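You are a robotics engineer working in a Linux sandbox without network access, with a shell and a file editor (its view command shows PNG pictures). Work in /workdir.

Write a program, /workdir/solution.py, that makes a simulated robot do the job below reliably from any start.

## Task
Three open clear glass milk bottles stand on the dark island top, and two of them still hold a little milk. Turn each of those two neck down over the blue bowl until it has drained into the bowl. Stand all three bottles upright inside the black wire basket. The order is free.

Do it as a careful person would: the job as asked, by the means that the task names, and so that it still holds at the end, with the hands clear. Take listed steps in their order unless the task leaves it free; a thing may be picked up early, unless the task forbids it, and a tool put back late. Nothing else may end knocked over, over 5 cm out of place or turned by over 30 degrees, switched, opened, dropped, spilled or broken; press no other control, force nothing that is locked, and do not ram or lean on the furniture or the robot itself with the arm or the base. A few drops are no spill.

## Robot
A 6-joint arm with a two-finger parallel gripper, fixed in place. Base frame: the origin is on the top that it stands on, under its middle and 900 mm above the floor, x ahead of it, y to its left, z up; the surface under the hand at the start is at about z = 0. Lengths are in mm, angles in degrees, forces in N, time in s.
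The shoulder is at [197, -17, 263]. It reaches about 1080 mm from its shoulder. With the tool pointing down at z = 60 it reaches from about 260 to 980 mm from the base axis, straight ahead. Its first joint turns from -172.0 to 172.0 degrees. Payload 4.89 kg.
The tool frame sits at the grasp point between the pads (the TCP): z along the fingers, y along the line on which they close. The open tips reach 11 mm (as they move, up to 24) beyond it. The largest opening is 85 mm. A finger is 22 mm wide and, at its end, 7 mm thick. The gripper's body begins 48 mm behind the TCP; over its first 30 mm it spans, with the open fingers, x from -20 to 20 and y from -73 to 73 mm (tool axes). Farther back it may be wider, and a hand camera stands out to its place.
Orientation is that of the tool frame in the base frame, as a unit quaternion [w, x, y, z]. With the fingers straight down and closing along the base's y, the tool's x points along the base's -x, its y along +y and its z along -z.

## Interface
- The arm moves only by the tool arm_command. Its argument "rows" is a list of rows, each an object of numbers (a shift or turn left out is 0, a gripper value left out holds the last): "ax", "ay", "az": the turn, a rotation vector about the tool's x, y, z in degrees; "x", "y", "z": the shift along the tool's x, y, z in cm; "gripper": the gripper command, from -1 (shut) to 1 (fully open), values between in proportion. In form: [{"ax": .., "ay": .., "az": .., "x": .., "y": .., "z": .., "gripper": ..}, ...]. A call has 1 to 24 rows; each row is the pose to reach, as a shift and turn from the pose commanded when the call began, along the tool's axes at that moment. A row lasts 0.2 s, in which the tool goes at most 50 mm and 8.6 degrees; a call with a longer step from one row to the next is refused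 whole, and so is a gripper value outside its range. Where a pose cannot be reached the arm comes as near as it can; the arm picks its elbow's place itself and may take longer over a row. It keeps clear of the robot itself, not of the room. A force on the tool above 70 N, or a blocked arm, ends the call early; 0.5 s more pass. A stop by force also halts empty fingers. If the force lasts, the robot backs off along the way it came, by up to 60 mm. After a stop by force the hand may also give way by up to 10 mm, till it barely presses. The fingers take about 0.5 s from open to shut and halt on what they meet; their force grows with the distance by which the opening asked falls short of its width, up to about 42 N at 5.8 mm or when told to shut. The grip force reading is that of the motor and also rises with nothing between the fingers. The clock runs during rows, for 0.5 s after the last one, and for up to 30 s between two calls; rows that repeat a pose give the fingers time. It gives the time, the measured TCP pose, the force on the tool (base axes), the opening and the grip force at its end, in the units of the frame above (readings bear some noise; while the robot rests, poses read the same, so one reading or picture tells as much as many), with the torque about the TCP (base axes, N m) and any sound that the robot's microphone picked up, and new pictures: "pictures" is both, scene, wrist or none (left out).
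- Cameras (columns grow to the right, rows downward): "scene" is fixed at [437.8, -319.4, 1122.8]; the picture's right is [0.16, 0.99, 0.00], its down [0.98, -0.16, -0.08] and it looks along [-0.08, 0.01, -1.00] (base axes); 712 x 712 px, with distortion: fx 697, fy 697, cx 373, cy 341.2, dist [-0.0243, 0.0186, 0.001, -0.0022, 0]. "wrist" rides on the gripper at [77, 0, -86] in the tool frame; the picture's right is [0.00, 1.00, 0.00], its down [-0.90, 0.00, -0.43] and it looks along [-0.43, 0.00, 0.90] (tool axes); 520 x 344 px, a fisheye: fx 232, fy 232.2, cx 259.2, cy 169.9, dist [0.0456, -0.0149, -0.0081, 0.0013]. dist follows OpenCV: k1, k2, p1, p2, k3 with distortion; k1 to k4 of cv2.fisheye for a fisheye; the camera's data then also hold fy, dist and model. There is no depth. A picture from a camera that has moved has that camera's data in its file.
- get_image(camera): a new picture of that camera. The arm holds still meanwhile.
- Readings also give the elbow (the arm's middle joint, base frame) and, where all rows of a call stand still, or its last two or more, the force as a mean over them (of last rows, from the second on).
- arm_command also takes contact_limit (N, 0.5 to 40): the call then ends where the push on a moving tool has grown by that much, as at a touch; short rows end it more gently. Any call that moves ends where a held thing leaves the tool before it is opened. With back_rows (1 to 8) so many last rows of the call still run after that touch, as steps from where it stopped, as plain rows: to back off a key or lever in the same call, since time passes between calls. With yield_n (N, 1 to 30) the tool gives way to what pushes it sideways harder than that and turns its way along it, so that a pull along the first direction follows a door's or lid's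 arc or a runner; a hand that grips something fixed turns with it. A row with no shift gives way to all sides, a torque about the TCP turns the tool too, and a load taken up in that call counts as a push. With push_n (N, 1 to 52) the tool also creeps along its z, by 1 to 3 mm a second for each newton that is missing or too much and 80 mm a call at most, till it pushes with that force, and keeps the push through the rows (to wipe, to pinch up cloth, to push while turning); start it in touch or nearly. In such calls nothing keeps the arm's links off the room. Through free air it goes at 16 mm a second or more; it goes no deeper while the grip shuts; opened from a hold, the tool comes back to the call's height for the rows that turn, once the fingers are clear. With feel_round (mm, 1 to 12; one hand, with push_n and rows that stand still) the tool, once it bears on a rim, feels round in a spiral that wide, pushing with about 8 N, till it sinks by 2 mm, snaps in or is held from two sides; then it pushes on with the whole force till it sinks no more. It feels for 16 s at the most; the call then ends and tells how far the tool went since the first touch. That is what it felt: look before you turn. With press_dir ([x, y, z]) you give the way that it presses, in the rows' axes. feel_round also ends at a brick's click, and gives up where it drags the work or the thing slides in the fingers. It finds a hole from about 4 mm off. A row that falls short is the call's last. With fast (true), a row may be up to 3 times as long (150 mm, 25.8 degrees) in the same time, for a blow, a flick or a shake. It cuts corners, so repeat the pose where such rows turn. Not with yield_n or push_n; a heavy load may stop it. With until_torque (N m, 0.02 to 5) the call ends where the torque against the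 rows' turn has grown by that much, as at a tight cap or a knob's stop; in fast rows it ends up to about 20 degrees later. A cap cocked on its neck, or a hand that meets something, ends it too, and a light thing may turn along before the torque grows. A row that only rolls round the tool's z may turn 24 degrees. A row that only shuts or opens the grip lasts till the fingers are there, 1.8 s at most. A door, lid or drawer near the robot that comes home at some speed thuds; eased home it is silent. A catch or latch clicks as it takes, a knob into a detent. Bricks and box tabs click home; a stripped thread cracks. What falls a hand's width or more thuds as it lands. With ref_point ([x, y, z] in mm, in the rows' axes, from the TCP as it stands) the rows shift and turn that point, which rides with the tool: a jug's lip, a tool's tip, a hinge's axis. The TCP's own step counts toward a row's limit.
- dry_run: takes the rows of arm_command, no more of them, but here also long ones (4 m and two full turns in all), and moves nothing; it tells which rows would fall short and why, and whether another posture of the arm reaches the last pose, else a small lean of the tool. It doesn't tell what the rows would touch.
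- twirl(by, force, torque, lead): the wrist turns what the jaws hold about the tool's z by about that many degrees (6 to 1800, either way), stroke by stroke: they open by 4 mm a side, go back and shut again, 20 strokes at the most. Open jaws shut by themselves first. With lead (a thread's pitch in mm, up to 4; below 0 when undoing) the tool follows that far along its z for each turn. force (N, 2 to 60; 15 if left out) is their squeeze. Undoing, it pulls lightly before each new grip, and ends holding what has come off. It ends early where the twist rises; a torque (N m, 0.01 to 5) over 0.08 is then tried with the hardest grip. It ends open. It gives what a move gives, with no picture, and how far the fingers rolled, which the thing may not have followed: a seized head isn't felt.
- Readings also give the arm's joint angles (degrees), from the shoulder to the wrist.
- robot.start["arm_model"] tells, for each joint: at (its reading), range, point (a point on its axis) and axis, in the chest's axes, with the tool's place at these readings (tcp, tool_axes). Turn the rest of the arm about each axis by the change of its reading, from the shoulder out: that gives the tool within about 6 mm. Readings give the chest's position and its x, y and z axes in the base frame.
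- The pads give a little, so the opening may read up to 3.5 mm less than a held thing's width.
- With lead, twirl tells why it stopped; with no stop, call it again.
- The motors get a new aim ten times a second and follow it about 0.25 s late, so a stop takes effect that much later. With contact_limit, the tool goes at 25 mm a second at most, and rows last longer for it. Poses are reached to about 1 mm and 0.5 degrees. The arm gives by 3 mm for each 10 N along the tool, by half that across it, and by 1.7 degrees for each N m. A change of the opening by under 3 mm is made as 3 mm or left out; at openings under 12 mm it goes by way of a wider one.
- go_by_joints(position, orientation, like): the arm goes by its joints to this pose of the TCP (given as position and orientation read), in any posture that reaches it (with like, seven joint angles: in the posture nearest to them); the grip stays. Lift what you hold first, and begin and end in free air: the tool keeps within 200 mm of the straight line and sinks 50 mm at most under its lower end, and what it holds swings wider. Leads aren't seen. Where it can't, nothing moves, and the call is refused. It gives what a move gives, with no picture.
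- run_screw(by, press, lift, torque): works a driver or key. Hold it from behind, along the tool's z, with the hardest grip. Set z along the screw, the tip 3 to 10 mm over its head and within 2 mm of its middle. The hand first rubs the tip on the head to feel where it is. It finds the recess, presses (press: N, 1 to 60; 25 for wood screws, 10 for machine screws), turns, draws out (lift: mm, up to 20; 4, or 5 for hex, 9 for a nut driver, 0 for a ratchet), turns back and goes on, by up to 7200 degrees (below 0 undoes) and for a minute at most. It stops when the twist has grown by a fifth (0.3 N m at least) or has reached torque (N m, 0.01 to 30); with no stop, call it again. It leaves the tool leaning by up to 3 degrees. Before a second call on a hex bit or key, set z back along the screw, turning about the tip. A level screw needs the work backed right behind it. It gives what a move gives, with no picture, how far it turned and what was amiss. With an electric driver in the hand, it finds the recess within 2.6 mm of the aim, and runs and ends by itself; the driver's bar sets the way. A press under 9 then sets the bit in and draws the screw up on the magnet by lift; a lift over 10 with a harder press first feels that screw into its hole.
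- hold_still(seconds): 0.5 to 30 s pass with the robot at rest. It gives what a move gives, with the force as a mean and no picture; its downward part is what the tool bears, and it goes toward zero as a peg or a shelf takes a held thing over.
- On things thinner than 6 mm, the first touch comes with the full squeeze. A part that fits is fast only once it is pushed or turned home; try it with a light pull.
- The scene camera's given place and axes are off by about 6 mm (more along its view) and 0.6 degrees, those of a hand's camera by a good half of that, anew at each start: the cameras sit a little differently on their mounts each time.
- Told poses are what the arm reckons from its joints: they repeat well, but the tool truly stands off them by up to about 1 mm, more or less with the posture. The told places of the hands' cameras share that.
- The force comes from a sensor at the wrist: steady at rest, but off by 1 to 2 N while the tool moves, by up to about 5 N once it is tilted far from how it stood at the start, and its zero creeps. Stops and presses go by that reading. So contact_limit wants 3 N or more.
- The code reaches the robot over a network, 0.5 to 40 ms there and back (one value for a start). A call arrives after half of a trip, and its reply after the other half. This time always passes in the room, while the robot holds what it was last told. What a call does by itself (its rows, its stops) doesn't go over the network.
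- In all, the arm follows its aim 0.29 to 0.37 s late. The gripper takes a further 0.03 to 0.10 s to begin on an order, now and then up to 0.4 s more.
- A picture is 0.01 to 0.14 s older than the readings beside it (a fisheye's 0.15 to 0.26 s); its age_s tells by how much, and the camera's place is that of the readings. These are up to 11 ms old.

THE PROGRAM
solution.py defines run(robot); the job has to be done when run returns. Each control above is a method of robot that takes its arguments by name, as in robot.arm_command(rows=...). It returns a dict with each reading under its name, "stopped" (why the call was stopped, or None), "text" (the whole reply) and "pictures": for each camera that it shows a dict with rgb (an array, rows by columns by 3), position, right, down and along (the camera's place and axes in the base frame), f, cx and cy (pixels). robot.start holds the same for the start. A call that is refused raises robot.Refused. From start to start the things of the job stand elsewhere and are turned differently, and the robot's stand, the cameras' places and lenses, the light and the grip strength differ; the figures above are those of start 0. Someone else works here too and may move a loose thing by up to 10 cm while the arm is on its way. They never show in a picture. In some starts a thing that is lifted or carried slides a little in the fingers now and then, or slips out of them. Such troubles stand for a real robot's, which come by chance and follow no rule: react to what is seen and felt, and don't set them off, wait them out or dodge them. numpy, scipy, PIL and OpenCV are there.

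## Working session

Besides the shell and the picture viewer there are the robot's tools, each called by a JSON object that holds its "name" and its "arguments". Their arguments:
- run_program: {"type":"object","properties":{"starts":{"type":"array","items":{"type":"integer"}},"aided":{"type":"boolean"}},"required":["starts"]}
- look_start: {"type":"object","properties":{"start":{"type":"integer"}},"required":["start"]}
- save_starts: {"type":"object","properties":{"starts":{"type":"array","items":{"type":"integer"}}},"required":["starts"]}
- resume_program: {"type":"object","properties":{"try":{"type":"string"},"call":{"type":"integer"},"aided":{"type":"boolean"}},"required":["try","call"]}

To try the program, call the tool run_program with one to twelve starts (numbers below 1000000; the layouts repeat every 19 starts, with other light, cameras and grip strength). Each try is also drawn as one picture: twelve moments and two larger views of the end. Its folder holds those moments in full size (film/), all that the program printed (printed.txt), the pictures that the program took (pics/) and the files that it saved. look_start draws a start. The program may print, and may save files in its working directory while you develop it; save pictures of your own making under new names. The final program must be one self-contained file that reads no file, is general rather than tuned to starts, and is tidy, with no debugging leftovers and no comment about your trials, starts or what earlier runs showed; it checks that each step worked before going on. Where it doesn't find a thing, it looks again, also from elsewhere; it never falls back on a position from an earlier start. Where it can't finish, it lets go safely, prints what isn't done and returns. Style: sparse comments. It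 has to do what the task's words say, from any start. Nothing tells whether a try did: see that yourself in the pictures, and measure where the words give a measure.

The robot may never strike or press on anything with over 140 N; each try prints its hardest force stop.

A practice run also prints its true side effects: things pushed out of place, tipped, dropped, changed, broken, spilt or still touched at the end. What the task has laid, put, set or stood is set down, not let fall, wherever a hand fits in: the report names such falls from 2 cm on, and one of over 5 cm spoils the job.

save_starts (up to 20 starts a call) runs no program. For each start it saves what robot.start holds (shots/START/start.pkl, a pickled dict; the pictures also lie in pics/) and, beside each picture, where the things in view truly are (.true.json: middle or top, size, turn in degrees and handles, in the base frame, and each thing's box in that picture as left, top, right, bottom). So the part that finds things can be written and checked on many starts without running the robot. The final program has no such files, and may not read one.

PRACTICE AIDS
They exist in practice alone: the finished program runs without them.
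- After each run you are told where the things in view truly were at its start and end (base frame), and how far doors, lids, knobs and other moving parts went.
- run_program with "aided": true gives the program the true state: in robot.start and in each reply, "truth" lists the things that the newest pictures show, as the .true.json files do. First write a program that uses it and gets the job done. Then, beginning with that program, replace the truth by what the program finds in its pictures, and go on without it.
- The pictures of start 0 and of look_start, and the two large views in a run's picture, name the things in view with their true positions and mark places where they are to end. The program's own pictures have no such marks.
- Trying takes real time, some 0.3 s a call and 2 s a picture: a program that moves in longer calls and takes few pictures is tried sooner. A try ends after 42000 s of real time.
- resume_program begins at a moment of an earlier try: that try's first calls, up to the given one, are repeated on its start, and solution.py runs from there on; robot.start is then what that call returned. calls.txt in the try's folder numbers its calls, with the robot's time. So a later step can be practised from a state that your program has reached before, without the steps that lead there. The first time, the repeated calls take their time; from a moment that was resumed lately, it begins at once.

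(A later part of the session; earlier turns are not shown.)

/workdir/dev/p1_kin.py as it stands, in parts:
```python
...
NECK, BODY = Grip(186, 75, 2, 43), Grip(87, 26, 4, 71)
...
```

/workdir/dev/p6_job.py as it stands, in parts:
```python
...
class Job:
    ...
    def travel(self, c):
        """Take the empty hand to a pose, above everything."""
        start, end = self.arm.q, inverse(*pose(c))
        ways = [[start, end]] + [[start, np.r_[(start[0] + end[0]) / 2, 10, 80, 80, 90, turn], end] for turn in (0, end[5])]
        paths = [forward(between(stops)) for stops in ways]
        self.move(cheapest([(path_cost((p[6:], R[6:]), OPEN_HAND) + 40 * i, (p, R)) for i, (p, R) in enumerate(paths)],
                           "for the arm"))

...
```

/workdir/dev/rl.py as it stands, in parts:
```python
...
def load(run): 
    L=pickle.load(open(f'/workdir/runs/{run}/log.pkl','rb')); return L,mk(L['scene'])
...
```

{"name": "run_program", "arguments": {"starts": [0,1,2,3,4,5,6,7,8,9,10,11], "aided": true}}

```text
start 0: the program did not end by itself; ended at 95 s after 40 calls; force stops 0; side effects: none; picture: runs/015_start0/film.png
truly, at the start (base frame, mm): capped milk bottle middle [383.0, -194.0, 95.0], turned -90.0 degrees; soup bowl middle [390.0, -35.0, 30.0], turned 106.0 degrees; wire basket top [325.0, -610.0, 4.0], turned -180.0 degrees; capped milk bottle middle [470.0, -300.0, 95.0], turned -180.0 degrees; capped milk bottle middle [541.0, -160.0, 95.0], turned 82.0 degrees; dish cloth middle [248.0, -372.0, 1.0], its own corners [[350.0, -260.0, 3.0], [142.0, -269.0, 1.0], [150.0, -478.0, 1.0], [358.0, -469.0, 2.0]], 100% lying open; wire basket middle [325.0, -610.0, 52.0], turned -180.0 degrees
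truly, at the end (base frame, mm): capped milk bottle middle [383.0, -194.0, 95.0], turned -90.0 degrees; soup bowl middle [390.0, -35.0, 30.0], turned 106.0 degrees; wire basket top [325.0, -610.0, 4.0], turned -180.0 degrees; capped milk bottle middle [470.0, -300.0, 95.0], turned -180.0 degrees; capped milk bottle middle [541.0, -160.0, 95.0], turned 82.0 degrees; sugar pot lid middle [92.0, -840.0, 78.0], turned -180.0 degrees; sugar pot middle [92.0, -840.0, 34.0], turned -180.0 degrees; salt jar lid middle [281.0, -860.0, 99.0], turned 155.0 degrees; wire basket middle [325.0, -610.0, 52.0], turned -180.0 degrees; salt shaker lid middle [331.0, -895.0, 130.0], turned -180.0 degrees; salt jar middle [281.0, -860.0, 52.0], turned 155.0 degrees; pepper mill top middle [381.0, -850.0, 118.0], turned to -0.0 degrees (shut 0.0, open 360.0)
truly, parts that move: pepper mill top turns from 0 (shut) to 360 (open) degrees: -0 at the start, -0 to -0 on the way, -0 at the end
Starting afresh: there is no free way for the arm.
Starting afresh: there is no free way for the arm.

start 1: the simulator could not run this start; take another

start 2: the program ran to its end; ended at 674 s after 226 calls; force stops 0; side effects: none; picture: runs/015_start2/film.png
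truly, at the start (base frame, mm): capped milk bottle middle [381.0, -118.0, 95.0], turned -177.0 degrees; soup bowl middle [397.0, 15.0, 30.0], turned -85.0 degrees; wire basket top [337.0, -646.0, 4.0], turned -179.0 degrees; capped milk bottle middle [409.0, -353.0, 95.0], turned -3.0 degrees; capped milk bottle middle [569.0, -180.0, 95.0], turned -174.0 degrees; dish cloth middle [248.0, -372.0, 1.0], its own corners [[350.0, -260.0, 3.0], [142.0, -269.0, 1.0], [150.0, -478.0, 1.0], [358.0, -469.0, 2.0]], 100% lying open
truly, at the end (base frame, mm): capped milk bottle middle [274.0, -663.0, 100.0], turned 139.0 degrees; soup bowl middle [397.0, 15.0, 30.0], turned -85.0 degrees; wire basket top [337.0, -646.0, 4.0], turned -179.0 degrees; capped milk bottle middle [335.0, -608.0, 100.0], turned 78.0 degrees; capped milk bottle middle [405.0, -659.0, 100.0], turned 105.0 degrees; sugar pot lid middle [92.0, -840.0, 78.0], turned -180.0 degrees; sugar pot middle [92.0, -840.0, 34.0], turned -180.0 degrees; salt jar lid middle [281.0, -860.0, 99.0], turned 155.0 degrees; wire basket middle [337.0, -646.0, 52.0], turned -179.0 degrees; salt shaker lid middle [331.0, -895.0, 130.0], turned -180.0 degrees; salt jar middle [281.0, -860.0, 52.0], turned 155.0 degrees; pepper mill top middle [381.0, -850.0, 118.0], turned to -0.0 degrees (shut 0.0, open 360.0)
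truly, parts that move: pepper mill top turns from 0 (shut) to 360 (open) degrees: -0 at the start, -0 to -0 on the way, -0 at the end
Starting afresh: there is no free way for the arm.
Starting afresh: there is no free way for the arm.
Starting afresh: there is no free way for the arm.
Starting afresh: there is no free way for the arm.
Starting afresh: there is no free way for the arm.
Starting afresh: there is no free way for the arm.
Not done.

start 3: the simulator could not run this start; take another

start 4: the program ran to its end; ended at 589 s after 189 calls; force stops 0; side effects: none; picture: runs/015_start4/film.png
truly, at the start (base frame, mm): capped milk bottle middle [568.0, -66.0, 95.0], turned -90.0 degrees; soup bowl middle [416.0, -195.0, 30.0], turned 61.0 degrees; wire basket top [325.0, -660.0, 4.0], turned -180.0 degrees; capped milk bottle middle [427.0, -400.0, 95.0], turned -177.0 degrees; capped milk bottle middle [591.0, -181.0, 95.0], turned -180.0 degrees; jar lid middle [660.0, -80.0, 99.0], turned -180.0 degrees; empty jar middle [660.0, -80.0, 52.0], turned -180.0 degrees; batter bowl middle [600.0, 90.0, 46.0], turned -180.0 degrees
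truly, at the end (base frame, mm): capped milk bottle middle [323.0, -620.0, 100.0], turned 142.0 degrees; soup bowl middle [416.0, -195.0, 30.0], turned 61.0 degrees; wire basket top [325.0, -660.0, 4.0], turned -180.0 degrees; capped milk bottle middle [259.0, -676.0, 100.0], turned 154.0 degrees; capped milk bottle middle [386.0, -674.0, 100.0], turned 89.0 degrees; preserve jar middle [540.0, -500.0, 46.0], turned -110.0 degrees; wire basket middle [325.0, -660.0, 52.0], turned -180.0 degrees; dish cloth middle [248.0, -422.0, 1.0], its own corners [[350.0, -310.0, 3.0], [142.0, -319.0, 1.0], [150.0, -528.0, 1.0], [358.0, -519.0, 2.0]], 100% lying open; breakfast cup middle [643.0, -474.0, 33.0], turned -165.0 degrees; breakfast cup middle [634.0, -344.0, 33.0], turned 160.0 degrees; pepper mill top middle [381.0, -900.0, 118.0], turned to -0.0 degrees (shut 0.0, open 360.0); teaspoon middle [566.0, -800.0, 3.0], turned -160.0 degrees; spoon stand middle [511.0, -890.0, 135.0], turned -180.0 degrees
truly, parts that move: pepper mill top turns from 0 (shut) to 360 (open) degrees: -0 at the start, -0 to -0 on the way, -0 at the end
Starting afresh: there is no free way for the arm.
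Starting afresh: there is no free way for the arm.

start 5: the program ran to its end; ended at 675 s after 203 calls; force stops 0; side effects: none; picture: runs/015_start5/film.png
truly, at the start (base frame, mm): capped milk bottle middle [400.0, -200.0, 95.0], turned -180.0 degrees; soup bowl middle [381.0, -30.0, 30.0], turned 4.0 degrees; wire basket top [237.0, -668.0, 4.0], turned -178.0 degrees; capped milk bottle middle [470.0, -350.0, 95.0], turned -180.0 degrees; capped milk bottle middle [513.0, -123.0, 95.0], turned 9.0 degrees; preserve jar middle [540.0, -500.0, 46.0], turned -110.0 degrees; dish cloth middle [248.0, -422.0, 1.0], its own corners [[350.0, -310.0, 3.0], [142.0, -319.0, 1.0], [150.0, -528.0, 1.0], [358.0, -519.0, 2.0]], 100% lying open
truly, at the end (base frame, mm): capped milk bottle middle [172.0, -685.0, 100.0], turned 145.0 degrees; soup bowl middle [381.0, -30.0, 30.0], turned 3.0 degrees; capped milk bottle middle [238.0, -630.0, 100.0], turned -103.0 degrees; capped milk bottle middle [306.0, -680.0, 100.0], turned -69.0 degrees; wire basket middle [237.0, -668.0, 52.0], turned -178.0 degrees; sugar pot lid middle [92.0, -890.0, 78.0], turned -180.0 degrees; sugar pot middle [92.0, -890.0, 34.0], turned -180.0 degrees; salt jar lid middle [281.0, -910.0, 99.0], turned 155.0 degrees; dish cloth middle [248.0, -422.0, 1.0], its own corners [[350.0, -310.0, 3.0], [142.0, -319.0, 1.0], [150.0, -528.0, 1.0], [358.0, -519.0, 2.0]], 100% lying open
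truly, parts that move: pepper mill top turns from 0 (shut) to 360 (open) degrees: -0 at the start, -0 to -0 on the way, -0 at the end
Starting afresh: there is no free way for the arm.
Starting afresh: there is no free way for the arm.
Starting afresh: there is no free way for the arm.
Starting afresh: there is no free way for the arm.
Starting afresh: there is no free way for the arm.
Starting afresh: there is no free way for the arm.
Not done.

start 6: the program ran to its end; ended at 648 s after 205 calls; force stops 0; side effects: none; picture: runs/015_start6/film.png
truly, at the start (base frame, mm): capped milk bottle middle [400.0, -100.0, 95.0], turned -180.0 degrees; soup bowl middle [390.0, 100.0, 30.0], turned -180.0 degrees; wire basket top [325.0, -560.0, 4.0], turned -180.0 degrees; capped milk bottle middle [470.0, -250.0, 95.0], turned -180.0 degrees; capped milk bottle middle [494.0, -31.0, 95.0], turned -100.0 degrees; jar lid middle [660.0, 20.0, 99.0], turned -180.0 degrees; empty jar middle [660.0, 20.0, 52.0], turned -180.0 degrees; breakfast cup middle [634.0, -244.0, 33.0], turned 160.0 degrees; preserve jar middle [540.0, -400.0, 46.0], turned -110.0 degrees; breakfast cup middle [643.0, -374.0, 33.0], turned -165.0 degrees; batter bowl middle [600.0, 190.0, 46.0], turned -180.0 degrees
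truly, at the end (base frame, mm): capped milk bottle middle [263.0, -574.0, 100.0], turned 148.0 degrees; soup bowl middle [390.0, 100.0, 30.0], turned -180.0 degrees; wire basket top [325.0, -560.0, 4.0], turned 180.0 degrees; capped milk bottle middle [325.0, -522.0, 100.0], turned 60.0 degrees; capped milk bottle middle [389.0, -574.0, 100.0], turned -156.0 degrees; preserve jar middle [540.0, -400.0, 46.0], turned -110.0 degrees; wire basket middle [325.0, -560.0, 52.0], turned 180.0 degrees; breakfast cup middle [643.0, -374.0, 33.0], turned -165.0 degrees; dish cloth middle [248.0, -322.0, 1.0], its own corners [[350.0, -210.0, 3.0], [142.0, -219.0, 1.0], [150.0, -428.0, 1.0], [358.0, -419.0, 2.0]], 100% lying open; breakfast cup middle [634.0, -244.0, 33.0], turned 160.0 degrees; pepper mill top middle [381.0, -800.0, 118.0], turned to -0.0 degrees (shut 0.0, open 360.0); teaspoon middle [566.0, -700.0, 3.0], turned -160.0 degrees; spoon stand middle [511.0, -790.0, 135.0], turned -180.0 degrees; pepper mill middle [381.0, -800.0, 50.0], turned -180.0 degrees
truly, parts that move: pepper mill top turns from 0 (shut) to 360 (open) degrees: -0 at the start, -0 to -0 on the way, -0 at the end
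Starting afresh: there is no free way for the arm.
Starting afresh: there is no free way for the arm.

start 7: the program did not end by itself; ended at 114 s after 39 calls; force stops 0; side effects: none; picture: runs/015_start7/film.png
truly, at the start (base frame, mm): capped milk bottle middle [455.0, -68.0, 95.0], turned -6.0 degrees; soup bowl middle [390.0, 100.0, 30.0], turned -180.0 degrees; wire basket top [325.0, -560.0, 4.0], turned -180.0 degrees; capped milk bottle middle [492.0, -237.0, 95.0], turned 5.0 degrees; capped milk bottle middle [581.0, -86.0, 95.0], turned -176.0 degrees; preserve jar middle [540.0, -400.0, 46.0], turned -110.0 degrees; dish cloth middle [248.0, -322.0, 1.0], its own corners [[350.0, -210.0, 3.0], [142.0, -219.0, 1.0], [150.0, -428.0, 1.0], [358.0, -419.0, 2.0]], 100% lying open; breakfast cup middle [634.0, -244.0, 33.0], turned 160.0 degrees; breakfast cup middle [643.0, -374.0, 33.0], turned -165.0 degrees; wire basket middle [325.0, -560.0, 52.0], turned -180.0 degrees
truly, at the end (base frame, mm): capped milk bottle middle [455.0, -68.0, 95.0], turned -6.0 degrees; soup bowl middle [390.0, 100.0, 30.0], turned -180.0 degrees; wire basket top [325.0, -560.0, 4.0], turned -180.0 degrees; capped milk bottle middle [492.0, -237.0, 95.0], turned 5.0 degrees; capped milk bottle middle [581.0, -86.0, 95.0], turned -176.0 degrees; sugar pot lid middle [92.0, -790.0, 78.0], turned -180.0 degrees; sugar pot middle [92.0, -790.0, 34.0], turned -180.0 degrees; salt jar lid middle [281.0, -810.0, 99.0], turned 155.0 degrees; salt shaker lid middle [331.0, -845.0, 130.0], turned -180.0 degrees; salt jar middle [281.0, -810.0, 52.0], turned 155.0 degrees; wire basket middle [325.0, -560.0, 52.0], turned -180.0 degrees; pepper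 mill top middle [381.0, -800.0, 118.0], turned to -0.0 degrees (shut 0.0, open 360.0); salt shaker middle [331.0, -845.0, 55.0], turned -180.0 degrees
truly, parts that move: pepper mill top turns from 0 (shut) to 360 (open) degrees: -0 at the start, -0 to -0 on the way, -0 at the end
Starting afresh: there is no free way for the arm.
Starting afresh: there is no free way for the arm.

start 8: the program ran to its end; ended at 708 s after 233 calls; force stops 0; side effects: none; picture: runs/015_start8/film.png
truly, at the start (base frame, mm): capped milk bottle middle [558.0, -136.0, 95.0], turned 97.0 degrees; soup bowl middle [390.0, 50.0, 30.0], turned -180.0 degrees; wire basket top [447.0, -659.0, 4.0], turned -177.0 degrees; capped milk bottle middle [403.0, -385.0, 95.0], turned -3.0 degrees; capped milk bottle middle [527.0, -39.0, 95.0], turned 0.0 degrees; dish cloth middle [248.0, -372.0, 1.0], its own corners [[350.0, -260.0, 3.0], [142.0, -269.0, 1.0], [150.0, -478.0, 1.0], [358.0, -469.0, 2.0]], 100% lying open
truly, at the end (base frame, mm): capped milk bottle middle [386.0, -676.0, 100.0], turned 17.0 degrees; soup bowl middle [390.0, 50.0, 30.0], turned 180.0 degrees; wire basket top [447.0, -659.0, 4.0], turned -177.0 degrees; capped milk bottle middle [444.0, -623.0, 100.0], turned 77.0 degrees; capped milk bottle middle [514.0, -669.0, 100.0], turned -142.0 degrees; preserve jar middle [540.0, -450.0, 46.0], turned -110.0 degrees; wire basket middle [447.0, -659.0, 52.0], turned -177.0 degrees; breakfast cup middle [643.0, -424.0, 33.0], turned -165.0 degrees; breakfast cup middle [634.0, -294.0, 33.0], turned 160.0 degrees; dish cloth middle [248.0, -372.0, 1.0], its own corners [[350.0, -260.0, 3.0], [142.0, -269.0, 1.0], [150.0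, -478.0, 1.0], [358.0, -469.0, 2.0]], 100% lying open; teaspoon middle [566.0, -750.0, 3.0], turned -160.0 degrees; pepper mill top middle [381.0, -850.0, 118.0], turned to -0.0 degrees (shut 0.0, open 360.0); spoon stand middle [511.0, -840.0, 135.0], turned -180.0 degrees; pepper mill middle [381.0, -850.0, 50.0], turned -180.0 degrees
truly, parts that move: pepper mill top turns from 0 (shut) to 360 (open) degrees: -0 at the start, -0 to -0 on the way, -0 at the end
Starting afresh: there is no free way for the arm.
Starting afresh: there is no free way for the arm.

start 9: the program did not end by itself; ended at 93 s after 39 calls; force stops 0; side effects: none; picture: runs/015_start9/film.png
truly, at the start (base frame, mm): capped milk bottle middle [549.0, -45.0, 95.0], turned 175.0 degrees; soup bowl middle [390.0, 50.0, 30.0], turned 180.0 degrees; wire basket top [254.0, -647.0, 4.0], turned 178.0 degrees; capped milk bottle middle [420.0, -322.0, 95.0], turned 91.0 degrees; capped milk bottle middle [635.0, -161.0, 95.0], turned -88.0 degrees; jar lid middle [660.0, -30.0, 99.0], turned 180.0 degrees; batter bowl middle [600.0, 140.0, 46.0], turned 180.0 degrees; egg middle [324.0, 183.0, 36.0], turned -176.0 degrees; egg middle [320.0, 234.0, 36.0], turned -176.0 degrees; egg middle [272.0, 179.0, 36.0], turned -176.0 degrees; milk jug middle [216.0, 28.0, 60.0], turned -100.0 degrees; empty jar middle [660.0, -30.0, 52.0], turned 180.0 degrees; egg middle [268.0, 231.0, 36.0], turned -176.0 degrees; small egg rack middle [270.0, 205.0, 18.0], turned -176.0 degrees; egg middle [216.0, 227.0, 36.0], turned -176.0 degrees
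truly, at the end (base frame, mm): capped milk bottle middle [549.0, -45.0, 95.0], turned 175.0 degrees; soup bowl middle [390.0, 50.0, 30.0], turned 180.0 degrees; wire basket top [254.0, -647.0, 4.0], turned 178.0 degrees; capped milk bottle middle [420.0, -322.0, 95.0], turned 91.0 degrees; capped milk bottle middle [635.0, -161.0, 95.0], turned -88.0 degrees; sugar pot lid middle [92.0, -840.0, 78.0], turned 180.0 degrees; wire basket middle [254.0, -647.0, 52.0], turned 178.0 degrees; sugar pot middle [92.0, -840.0, 34.0], turned 180.0 degrees; salt jar lid middle [281.0, -860.0, 99.0], turned 155.0 degrees; salt shaker lid middle [330.0, -895.0, 130.0], turned 180.0 degrees; salt jar middle [281.0, -860.0, 52.0], turned 155.0 degrees; pepper mill top middle [380.0, -850.0, 118.0], turned to -0.0 degrees (shut 0.0, open 360.0)
truly, parts that move: pepper mill top turns from 0 (shut) to 360 (open) degrees: -0 at the start, -0 to -0 on the way, -0 at the end
Starting afresh: there is no free way for the arm.
Starting afresh: there is no free way for the arm.

start 10: the program ran to its end; ended at 500 s after 168 calls; force stops 0; side effects: none; picture: runs/015_start10/film.png
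truly, at the start (base frame, mm): capped milk bottle middle [420.0, -144.0, 95.0], turned 80.0 degrees; soup bowl middle [390.0, 100.0, 30.0], turned -180.0 degrees; wire basket top [325.0, -560.0, 4.0], turned -180.0 degrees; capped milk bottle middle [480.0, -282.0, 95.0], turned 81.0 degrees; capped milk bottle middle [530.0, -80.0, 95.0], turned -180.0 degrees; jar lid middle [660.0, 20.0, 99.0], turned -180.0 degrees; breakfast cup middle [634.0, -244.0, 33.0], turned 160.0 degrees; empty jar middle [660.0, 20.0, 52.0], turned -180.0 degrees; preserve jar middle [540.0, -400.0, 46.0], turned -110.0 degrees; breakfast cup middle [643.0, -374.0, 33.0], turned -165.0 degrees
truly, at the end (base frame, mm): capped milk bottle middle [261.0, -576.0, 100.0], turned 31.0 degrees; soup bowl middle [390.0, 100.0, 30.0], turned -180.0 degrees; wire basket top [325.0, -560.0, 4.0], turned 180.0 degrees; capped milk bottle middle [327.0, -522.0, 100.0], turned -4.0 degrees; capped milk bottle middle [388.0, -576.0, 100.0], turned 129.0 degrees; preserve jar middle [540.0, -400.0, 46.0], turned -110.0 degrees; wire basket middle [325.0, -560.0, 52.0], turned 180.0 degrees; breakfast cup middle [643.0, -374.0, 33.0], turned -165.0 degrees; dish cloth middle [248.0, -322.0, 1.0], its own corners [[350.0, -210.0, 3.0], [142.0, -219.0, 1.0], [150.0, -428.0, 1.0], [358.0, -419.0, 2.0]], 100% lying open; breakfast cup middle [634.0, -244.0, 33.0], turned 160.0 degrees; pepper mill top middle [381.0, -800.0, 118.0], turned to -0.0 degrees (shut 0.0, open 360.0); teaspoon middle [566.0, -700.0, 3.0], turned -160.0 degrees; spoon stand middle [511.0, -790.0, 135.0], turned -180.0 degrees; pepper mill middle [381.0, -800.0, 50.0], turned -180.0 degrees
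truly, parts that move: pepper mill top turns from 0 (shut) to 360 (open) degrees: -0 at the start, -0 to -0 on the way, -0 at the end
Starting afresh: there is no free way for the arm.
Starting afresh: there is no free way for the arm.

start 11: the program did not end by itself; ended at 87 s after 39 calls; force stops 0; side effects: none; picture: runs/015_start11/film.png
truly, at the start (base frame, mm): capped milk bottle middle [375.0, -85.0, 95.0], turned -89.0 degrees; soup bowl middle [390.0, 50.0, 30.0], turned -180.0 degrees; wire basket top [325.0, -610.0, 4.0], turned -180.0 degrees; capped milk bottle middle [421.0, -340.0, 95.0], turned 2.0 degrees; capped milk bottle middle [581.0, -136.0, 95.0], turned -5.0 degrees; batter bowl middle [600.0, 140.0, 46.0], turned -180.0 degrees; jar lid middle [660.0, -30.0, 99.0], turned -180.0 degrees; empty jar middle [660.0, -30.0, 52.0], turned -180.0 degrees; egg middle [324.0, 183.0, 36.0], turned -176.0 degrees; egg middle [320.0, 235.0, 36.0], turned -176.0 degrees
truly, at the end (base frame, mm): capped milk bottle middle [375.0, -85.0, 95.0], turned -89.0 degrees; soup bowl middle [390.0, 50.0, 30.0], turned -180.0 degrees; wire basket top [325.0, -610.0, 4.0], turned -180.0 degrees; capped milk bottle middle [421.0, -340.0, 95.0], turned 2.0 degrees; capped milk bottle middle [581.0, -136.0, 95.0], turned -5.0 degrees; sugar pot lid middle [92.0, -840.0, 78.0], turned -180.0 degrees; sugar pot middle [92.0, -840.0, 34.0], turned -180.0 degrees; salt jar lid middle [281.0, -860.0, 99.0], turned 155.0 degrees; wire basket middle [325.0, -610.0, 52.0], turned -180.0 degrees; salt shaker lid middle [331.0, -895.0, 130.0], turned -180.0 degrees; salt jar middle [281.0, -860.0, 52.0], turned 155.0 degrees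; pepper mill top middle [381.0, -850.0, 118.0], turned to -0.0 degrees (shut 0.0, open 360.0)
truly, parts that move: pepper mill top turns from 0 (shut) to 360 (open) degrees: -0 at the start, -0 to -0 on the way, -0 at the end
Starting afresh: there is no free way for the arm.
Starting afresh: there is no free way for the arm.
```

```bash
cd /workdir/runs; ls 015_start0 015_start2; for s in 0 2; do echo == $s; cat 015_start$s/printed.txt; tail -8 015_start$s/calls.txt | cut -c1-250; cat 015_start$s/notes.txt; done
```

```text
015_start0:
calls.txt
film
film.png
pics
printed.txt
solution.py

015_start2:
calls.txt
film
film.png
log.pkl
notes.txt
pics
printed.txt
solution.py
== 0
Starting afresh: there is no free way for the arm.
Starting afresh: there is no free way for the arm.
33 77.5 s arm_command
34 80.8 s arm_command
35 84.2 s arm_command
36 85.1 s arm_command
37 90.6 s arm_command
38 91.5 s arm_command
39 94.3 s arm_command
40 95.5 s arm_command
== 2
Starting afresh: there is no free way for the arm.
Starting afresh: there is no free way for the arm.
Starting afresh: there is no free way for the arm.
Starting afresh: there is no free way for the arm.
Starting afresh: there is no free way for the arm.
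Starting afresh: there is no free way for the arm.
Not done.
219 647.9 s arm_command
220 648.9 s arm_command
221 654.9 s arm_command
222 655.8 s arm_command
223 659.2 s arm_command
224 660.1 s arm_command
225 673.0 s arm_command
226 673.9 s arm_command
1 10 > clear_hand
3 20 > clear_hand
15 87 survey [396.5  13. ] 0.782 [ 336.5 -647.     1.5] 0.158 [(0.35, array([ 408.5, -353. ])), (0.31, array([ 381. , -117.5])), (0.29, array([ 569., -180.])), (0.11, array([284.5, 148.5])), (0.11, array([154. ,  97.5]))] [True, True, False] 0
15 87 > pick [ 569. -180.] False N
16 109 hover [  5.5 -17.5] 0.116 False [  5.5 -17.5] 0
17 122 lifted N 22.0 34.0 43.1 31.6
18 157 > stand_in_basket
19 164 basket [ 1.5  0.  -3. ] 0.142 [0.5 0.5 0. ] 0.138 [   0.5    1.  -180.5]
20 172 basket [0. 0. 0.] 0.164 [0.  0.5 0. ] 0.169 [   0.5    1.  -180.5]
20 182 touch -0.5 True 43.1
20 188 > pick [ 381.  -117.5] True B
21 202 hover [ 1.  -3.5] 0.141 True [ 1. -3.] 0
22 218 lifted B 23.0 34.0 71.1 31.8
23 224 > drain
24 270 > set_aside
25 289 touch 5.0 True 68.0
25 296 > pick [ 381. -118.] False N
26 302 hover [-1.5  5.5] 0.087 False [1.5 0.5] 0
27 313 lifted N 0.0 24.0 42.3 31.6
27 321 > pick [ 378. -113.] False N
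28 326 hover [-0.5 -1. ] 0.087 False [0.5 0. ] 0
29 337 lifted N 5.0 35.0 42.8 31.9
30 343 > stand_in_basket
31 349 basket [-1.5  0.   1.5] 0.094 [-1.5 -0.5  1.5] 0.096 [   0.5    1.  -180.5]
32 357 basket [ 0.   0.  -1.5] 0.125 [ 0.   0.  -0.5] 0.123 [   0.5    1.  -180.5]
32 368 touch 0.2 True 42.3
32 373 > pick [ 408.5 -353. ] True B
33 383 hover [2.5 0.5] 0.171 True [2.  0.5] 0
34 399 lifted B 36.0 35.0 72.5 32.1
35 404 > drain
36 454 > set_aside
37 474 touch 1.0 True 70.3
37 481 > pick [ 409. -353.] False N
38 488 hover [ 1.  -0.5] 0.107 False [-1.  -2.5] 0
38 502 > pick [ 411. -351.] False N
39 507 hover [ 6.  -9.5] 0.102 False [ 5.  -9.5] 0
40 517 lifted N 0.0 34.0 40.9 31.8
41 523 > stand_in_basket
42 528 basket [0.  1.5 0. ] 0.105 [0.  0.5 2.5] 0.121 [   0.5    1.  -180.5]
43 536 basket [0.  1.5 0. ] 0.125 [0.5 1.  0. ] 0.134 [   0.5    1.  -180.5]
43 546 touch 5.9 True 40.9
43 551 > clear_hand
45 569 > clear_hand
47 581 > clear_hand
59 660 > clear_handcat: 015_start0/notes.txt: No such file or directory
```

View /workdir/runs/015_start10/film.png

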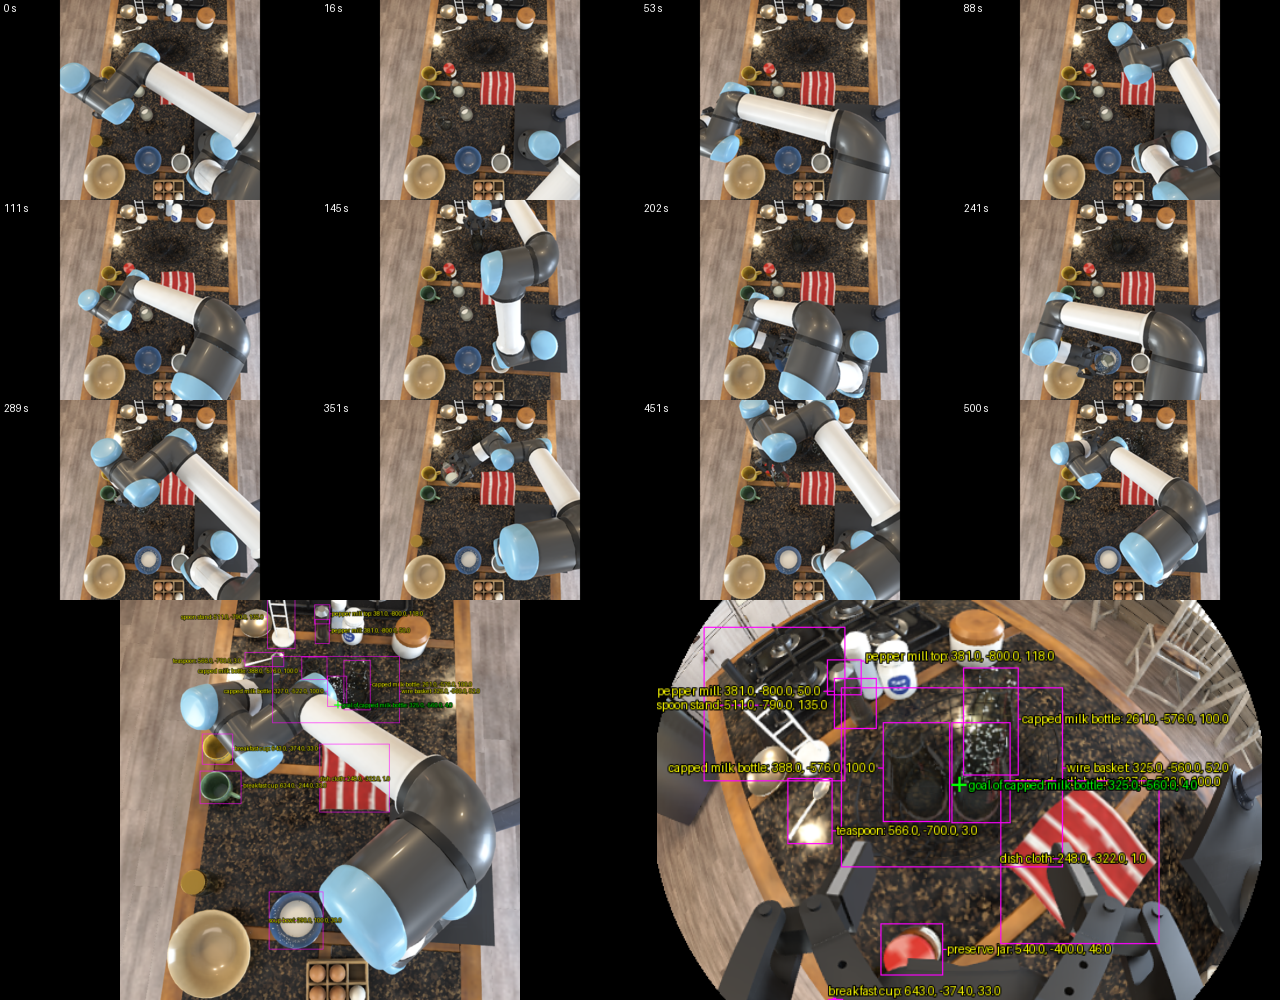

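```bash
cd /workdir/runs; for s in 4 5 6 8 10; do echo == $s; grep -v '>' 015_start$s/notes.txt | cut -c1-220; done
```

```text
== 4
15 88 survey [ 419.  -195.5] 0.557 [ 324.5 -660.    -0.5] 0.117 [(0.31, array([568. , -65.5])), (0.28, array([ 428. , -399.5])), (0.23, array([ 590.5, -181. ])), (0.15, array([234.,   7.])), (0.13, array([167. , -51.5]))
16 96 hover [-0.5  1. ] 0.096 False [-1.  1.] 0
17 158 lifted N 40.0 34.0 43.9 44.1
19 170 basket [1.5 0.  0. ] 0.134 [ 1.  -0.5  0. ] 0.14 [   0.5    0.  -179.5]
20 179 basket [0. 0. 0.] 0.148 [ 1.   0.5 -1. ] 0.159 [   0.5    0.  -179.5]
20 189 touch 0.2 True 43.9
21 210 hover [ 1. -1.] 0.137 True [ 2.  -0.5] 0
22 226 lifted B 28.0 35.0 70.4 44.6
25 299 touch 7.8 True 68.0
26 313 hover [4.5 2. ] 0.118 False [0.5 0. ] 0
27 323 lifted N 2.0 34.0 43.6 44.2
29 334 basket [ 1.5  0.  -1.5] 0.108 [ 1.5  0.5 -2. ] 0.115 [  0.5   0.  180.5]
30 342 basket [-1.5  0.   3. ] 0.165 [-1.5 -0.5  2.5] 0.172 [  0.5   0.  180.5]
30 352 touch 1.1 True 42.5
31 370 hover [ 2.5 -3. ] 0.162 True [ 2.5 -2.5] 0
32 381 lifted N 11.0 35.0 43.9 44.2
34 404 touch 0.6 True 43.9
35 419 hover [-2.  -1.5] 0.208 True [ 1.  -2.5] 0
36 435 lifted B 31.0 34.0 73.3 44.8
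39 507 touch 0.8 True 73.3
40 520 hover [-24.5 -24. ] 0.08 False [-23.5 -24. ] 0
41 531 lifted N 7.0 34.0 43.9 44.2
43 545 basket [0.  0.  1.5] 0.115 [-1.  0.  2.] 0.118 [   0.5    0.  -179.5]
44 554 basket [-1.5  0.   1.5] 0.145 [-1.  -0.5  1.5] 0.148 [   0.5    0.  -179.5]
44 564 touch -0.7 True 43.9
47 589 verify [(array([ 321.84, -618.  ]), 0.07477188400082356), (array([ 258.83, -676.98]), 0.10321802328618543), (array([ 383.32, -674.02]), 0.12261393831917919)] [False, False, False]
== 5
15 91 survey [381.5 -32.5] 0.685 [ 237.5 -668.5    2. ] 0.162 [(0.4, array([ 470., -351.])), (0.32, array([ 400., -200.])), (0.26, array([ 513.5, -124. ])), (0.12, array([ 635. , -517.5])), (0.11, array([157. ,  48.5]))]
16 112 hover [-1.5  4.5] 0.066 False [-1.   3.5] 0
17 146 lifted N 36.0 34.0 43.6 23.9
19 188 basket [-1.5  0.   3. ] 0.152 [ 0.  -0.5  0. ] 0.148 [  -0.5    0.5 -180. ]
20 197 basket [-1.5  0.   3. ] 0.189 [-1.5  0.   3. ] 0.189 [  -0.5    0.5 -180. ]
20 208 touch -0.8 True 43.6
21 229 hover [2.  1.5] 0.13 True [2.  1.5] 0
22 245 lifted B 28.0 33.0 71.2 23.4
25 323 touch -1.3 True 71.2
26 337 hover [24.5 -5.5] 0.083 False [22.5 -5.5] 0
27 349 lifted N 15.0 35.0 42.8 24.0
29 361 basket [-1.5  0.   1.5] 0.096 [-1.5 -1.   3.5] 0.101 [  -0.5    0.5 -180. ]
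30 369 basket [-1.5  0.   1.5] 0.131 [-2.  -0.5  1.5] 0.136 [  -0.5    0.5 -180. ]
30 380 touch 0.2 True 42.8
31 395 hover [3.  2.5] 0.174 True [3.  1.5] 0
32 411 lifted B 30.0 35.0 73.2 23.4
35 488 touch 0.1 True 73.2
36 502 hover [-0.5  5.5] 0.111 False [-1.5  3.5] 0
37 513 lifted N 38.0 35.0 40.8 23.8
39 524 basket [1.5 1.5 3. ] 0.091 [1.5 0.5 3.5] 0.11 [  -0.5    0.5 -180. ]
40 533 basket [0. 0. 0.] 0.107 [1.  0.5 0.5] 0.115 [  -0.5    0.5 -180. ]
40 543 touch -0.4 True 40.8
== 6
15 91 survey [390.5  99.5] 0.738 [ 326.  -560.5   -0.5] 0.123 [(0.3, array([ 471. , -248.5])), (0.29, array([401. , -98.5])), (0.27, array([494.5, -30.5])), (0.11, array([348. , 208.5])), (0.11, array([ 553.5, -495.5]))]
16 113 hover [0. 1.] 0.077 False [0.5 1.5] 0
17 146 lifted N 20.0 20.0 40.7 32.2
18 190 hover [0.5 2. ] 0.081 False [1.5 2. ] 0
19 202 lifted N 10.0 10.0 40.7 32.4
20 216 hover [-2.5  4. ] 0.075 False [0.5 2. ] 0
21 227 lifted N 5.0 35.0 40.7 32.7
23 240 basket [0. 0. 0.] 0.087 [0.5 0.  0.5] 0.096 [  -1.     0.5 -179.5]
24 249 basket [0. 0. 0.] 0.124 [0.5 0.  0.5] 0.128 [  -1.     0.5 -179.5]
24 258 touch 8.0 True 40.7
25 279 hover [1. 0.] 0.167 True [2.  1.5] 0
26 296 lifted B 0.0 3.0 70.8 33.3
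27 316 hover [-1.5  2.5] 0.187 True [1.5 1.5] 0
28 333 lifted B 23.0 35.0 70.3 32.9
31 406 touch -4.6 True 67.6
32 420 hover [20.5 -4.5] 0.081 False [26.5 -6.5] 0
33 431 lifted N 17.0 35.0 40.3 32.5
35 444 basket [ 3.  0. -3.] 0.081 [ 1.5  0.  -2.5] 0.088 [ -1.    0.5 180.5]
36 452 basket [-1.5  0.   3. ] 0.121 [-1.5  0.   3.5] 0.127 [ -1.    0.5 180.5]
36 460 touch 14.5 True 40.3
37 476 hover [-0.5 -2. ] 0.153 True [ 0.5 -0.5] 0
38 492 lifted B 37.0 34.0 71.6 32.4
41 570 touch 7.5 True 68.0
42 584 hover [ 6.  10.5] 0.061 False [2.  1.5] 0
43 595 lifted N 6.0 35.0 44.1 32.4
45 608 basket [-1.5 -1.5  3. ] 0.107 [-2.  -1.   3.5] 0.116 [  -1.     0.5 -179.5]
46 616 basket [ 1.5  0.  -1.5] 0.105 [-1.  0.  2.] 0.112 [  -1.     0.5 -179.5]
46 626 touch 0.9 True 43.7
49 648 verify [(array([ 323.34, -523.  ]), 0.07902030167254755), (array([ 264.83, -569.98]), 0.09362843251581586), (array([ 389.32, -576.02]), 0.09256657598824809)] [False, False, False]
== 8
15 92 survey [390.5  48.5] 0.839 [ 448.  -659.5    3. ] 0.143 [(0.34, array([ 403.5, -385.5])), (0.33, array([ 558.5, -136. ])), (0.24, array([527.5, -39. ])), (0.12, array([154.,  96.])), (0.12, array([ 512.5, -864. ]))
16 124 hover [1. 0.] 0.136 False [1.5 0. ] 0
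17 144 hover [ 0.  -0.5] 0.129 False [ 0.  -0.5] 0
18 156 lifted N 38.0 34.0 42.8 40.3
20 173 basket [0. 0. 0.] 0.11 [ 0.  -0.5  1. ] 0.125 [  -1.     0.5 -180. ]
21 181 basket [0. 0. 0.] 0.106 [0.  0.  0.5] 0.115 [  -1.     0.5 -180. ]
21 192 touch -0.3 True 42.3
22 215 hover [ 0.5 -0.5] 0.168 True [ 1.  -0.5] 0
23 232 lifted B 0.0 7.0 69.7 40.4
24 253 hover [-0.5 -1.5] 0.157 True [ 0.5 -0.5] 0
25 270 lifted B 24.0 24.0 68.8 39.4
26 291 hover [3. 3.] 0.171 True [3. 2.] 0
27 308 lifted B 0.0 8.0 68.3 40.1
28 330 hover [ 0.5 -1. ] 0.18 True [ 0.5 -2. ] 0
29 347 lifted B 36.0 35.0 68.1 40.3
32 422 touch 8.8 True 68.1
33 436 hover [-0.5 12. ] 0.066 False [-2.5  1. ] 0
34 447 lifted N 37.0 34.0 42.8 40.7
36 460 basket [ 0.  0. -3.] 0.117 [-1.5  0.   2.5] 0.115 [  -1.     0.5 -180. ]
37 468 basket [ 0.  0. -3.] 0.126 [0.  0.  2.5] 0.129 [  -1.     0.5 -180. ]
37 479 touch 0.1 True 42.3
38 495 hover [0.5 1. ] 0.172 True [1.  0.5] 0
39 511 lifted B 1.0 12.0 69.7 40.4
40 529 hover [ 3.  -1.5] 0.163 True [ 1.  -0.5] 0
41 545 lifted B 39.0 34.0 68.8 40.3
44 622 touch 10.8 True 68.1
45 636 hover [ 4.5 11. ] 0.089 False [-0.5  3. ] 0
46 647 lifted N 16.0 35.0 41.2 40.9
48 659 basket [ 0.   0.  -1.5] 0.088 [-1.5 -0.5  2. ] 0.092 [  -1.     0.5 -180. ]
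49 667 basket [ 0.   0.  -1.5] 0.114 [ 0.  0. -1.] 0.123 [  -1.     0.5 -180. ]
49 677 touch 6.4 True 40.5
52 708 verify [(array([ 441.46, -620.55]), 0.07606928922320609), (array([ 387.13, -676.11]), 0.08114509385031157), (array([ 514.96, -669.33]), 0.0899915591016261)] [False, False, False]
== 10
15 97 survey [390.  99.] 0.807 [ 325.5 -560.     0. ] 0.157 [(0.37, array([ 420.5, -144.5])), (0.29, array([ 479.5, -280. ])), (0.24, array([530., -80.])), (0.13, array([ 353.5, -820. ])), (0.13, array([ 450.5, -490. ]))
16 106 hover [ 23. -17.] 0.076 False [ 23. -17.] 0
17 117 lifted N 5.0 34.0 43.6 25.6
19 129 basket [ 0.   0.  -1.5] 0.122 [ 0.5 -1.  -1.5] 0.129 [  -0.5    0.  -180. ]
20 138 basket [0. 0. 0.] 0.158 [-1.5 -1.   2.5] 0.165 [  -0.5    0.  -180. ]
20 148 touch -1.0 True 43.6
21 169 hover [-3.  -0.5] 0.199 True [-2.5 -1. ] 0
22 185 lifted B 21.0 33.0 71.6 25.5
25 258 touch -1.2 True 71.6
26 272 hover [-1.5  2. ] 0.09 False [-1.5  2. ] 0
27 283 lifted N 7.0 34.0 43.6 26.0
29 294 basket [-1.5  0.   1.5] 0.092 [-3.  -0.5  3. ] 0.097 [ -0.5   0.  180. ]
30 303 basket [ 0.  0. -3.] 0.138 [ 0.  -0.5 -3. ] 0.14 [ -0.5   0.  180. ]
30 313 touch -0.8 True 43.6
31 329 hover [ 3.5 -3. ] 0.155 True [ 3. -1.] 0
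32 344 lifted B 33.0 34.0 72.8 25.9
35 422 touch 0.0 True 72.8
36 436 hover [ 1.5 -2.5] 0.087 False [ 0.5 -0.5] 0
37 447 lifted N 30.0 34.0 42.8 25.9
39 460 basket [-1.5  1.5 -3. ] 0.122 [-1.  1. -3.] 0.125 [ -0.5   0.  180. ]
40 468 basket [ 0.  0. -3.] 0.138 [-1.   0.5 -2.5] 0.147 [ -0.5   0.  180. ]
40 478 touch -0.5 True 42.8
43 500 verify [(array([ 263. , -574.5]), 0.09209789438211458), (array([ 328.5, -518. ]), 0.08836527420842191), (array([ 386.5, -574.5]), 0.0953902918161955)] [False, False, False]
```

```bash
cd /workdir/dev
cat > pick.py <<'EOF'
import sys,pickle,numpy as np,cv2
ims=[]; Z=float(sys.argv[1]); cols=int(sys.argv[2]); x0,x1,y0,y1=map(int,sys.argv[3].split(','))
for a in sys.argv[4:]:
    run,idx=a.split(':'); L=pickle.load(open(f'/workdir/runs/{run}/log.pkl','rb'))
    for i in map(int,idx.split(',')):
        l=L['looks'][i]; im=l['reply']['pictures']['wrist']['rgb'][y0:y1,x0:x1,::-1]
        im=cv2.resize((255*(im/255.)**0.7).astype(np.uint8),None,fx=Z,fy=Z,interpolation=cv2.INTER_CUBIC)
        cv2.putText(im,f"{run[4:]}:{i} {l['tag']}",(5,16),0,0.5,(0,255,255),1); ims.append(im)
while len(ims)%cols: ims.append(0*ims[0])
cv2.imwrite('/workdir/dev/a.png',np.vstack([np.hstack(ims[i:i+cols]) for i in range(0,len(ims),cols)]))
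EOF
python pick.py 2 4 160,360,70,290 015_start2:16,17,26,27 015_start6:16,17,19,21 015_start10:16,17,26,27
```

```text
(no output)
```

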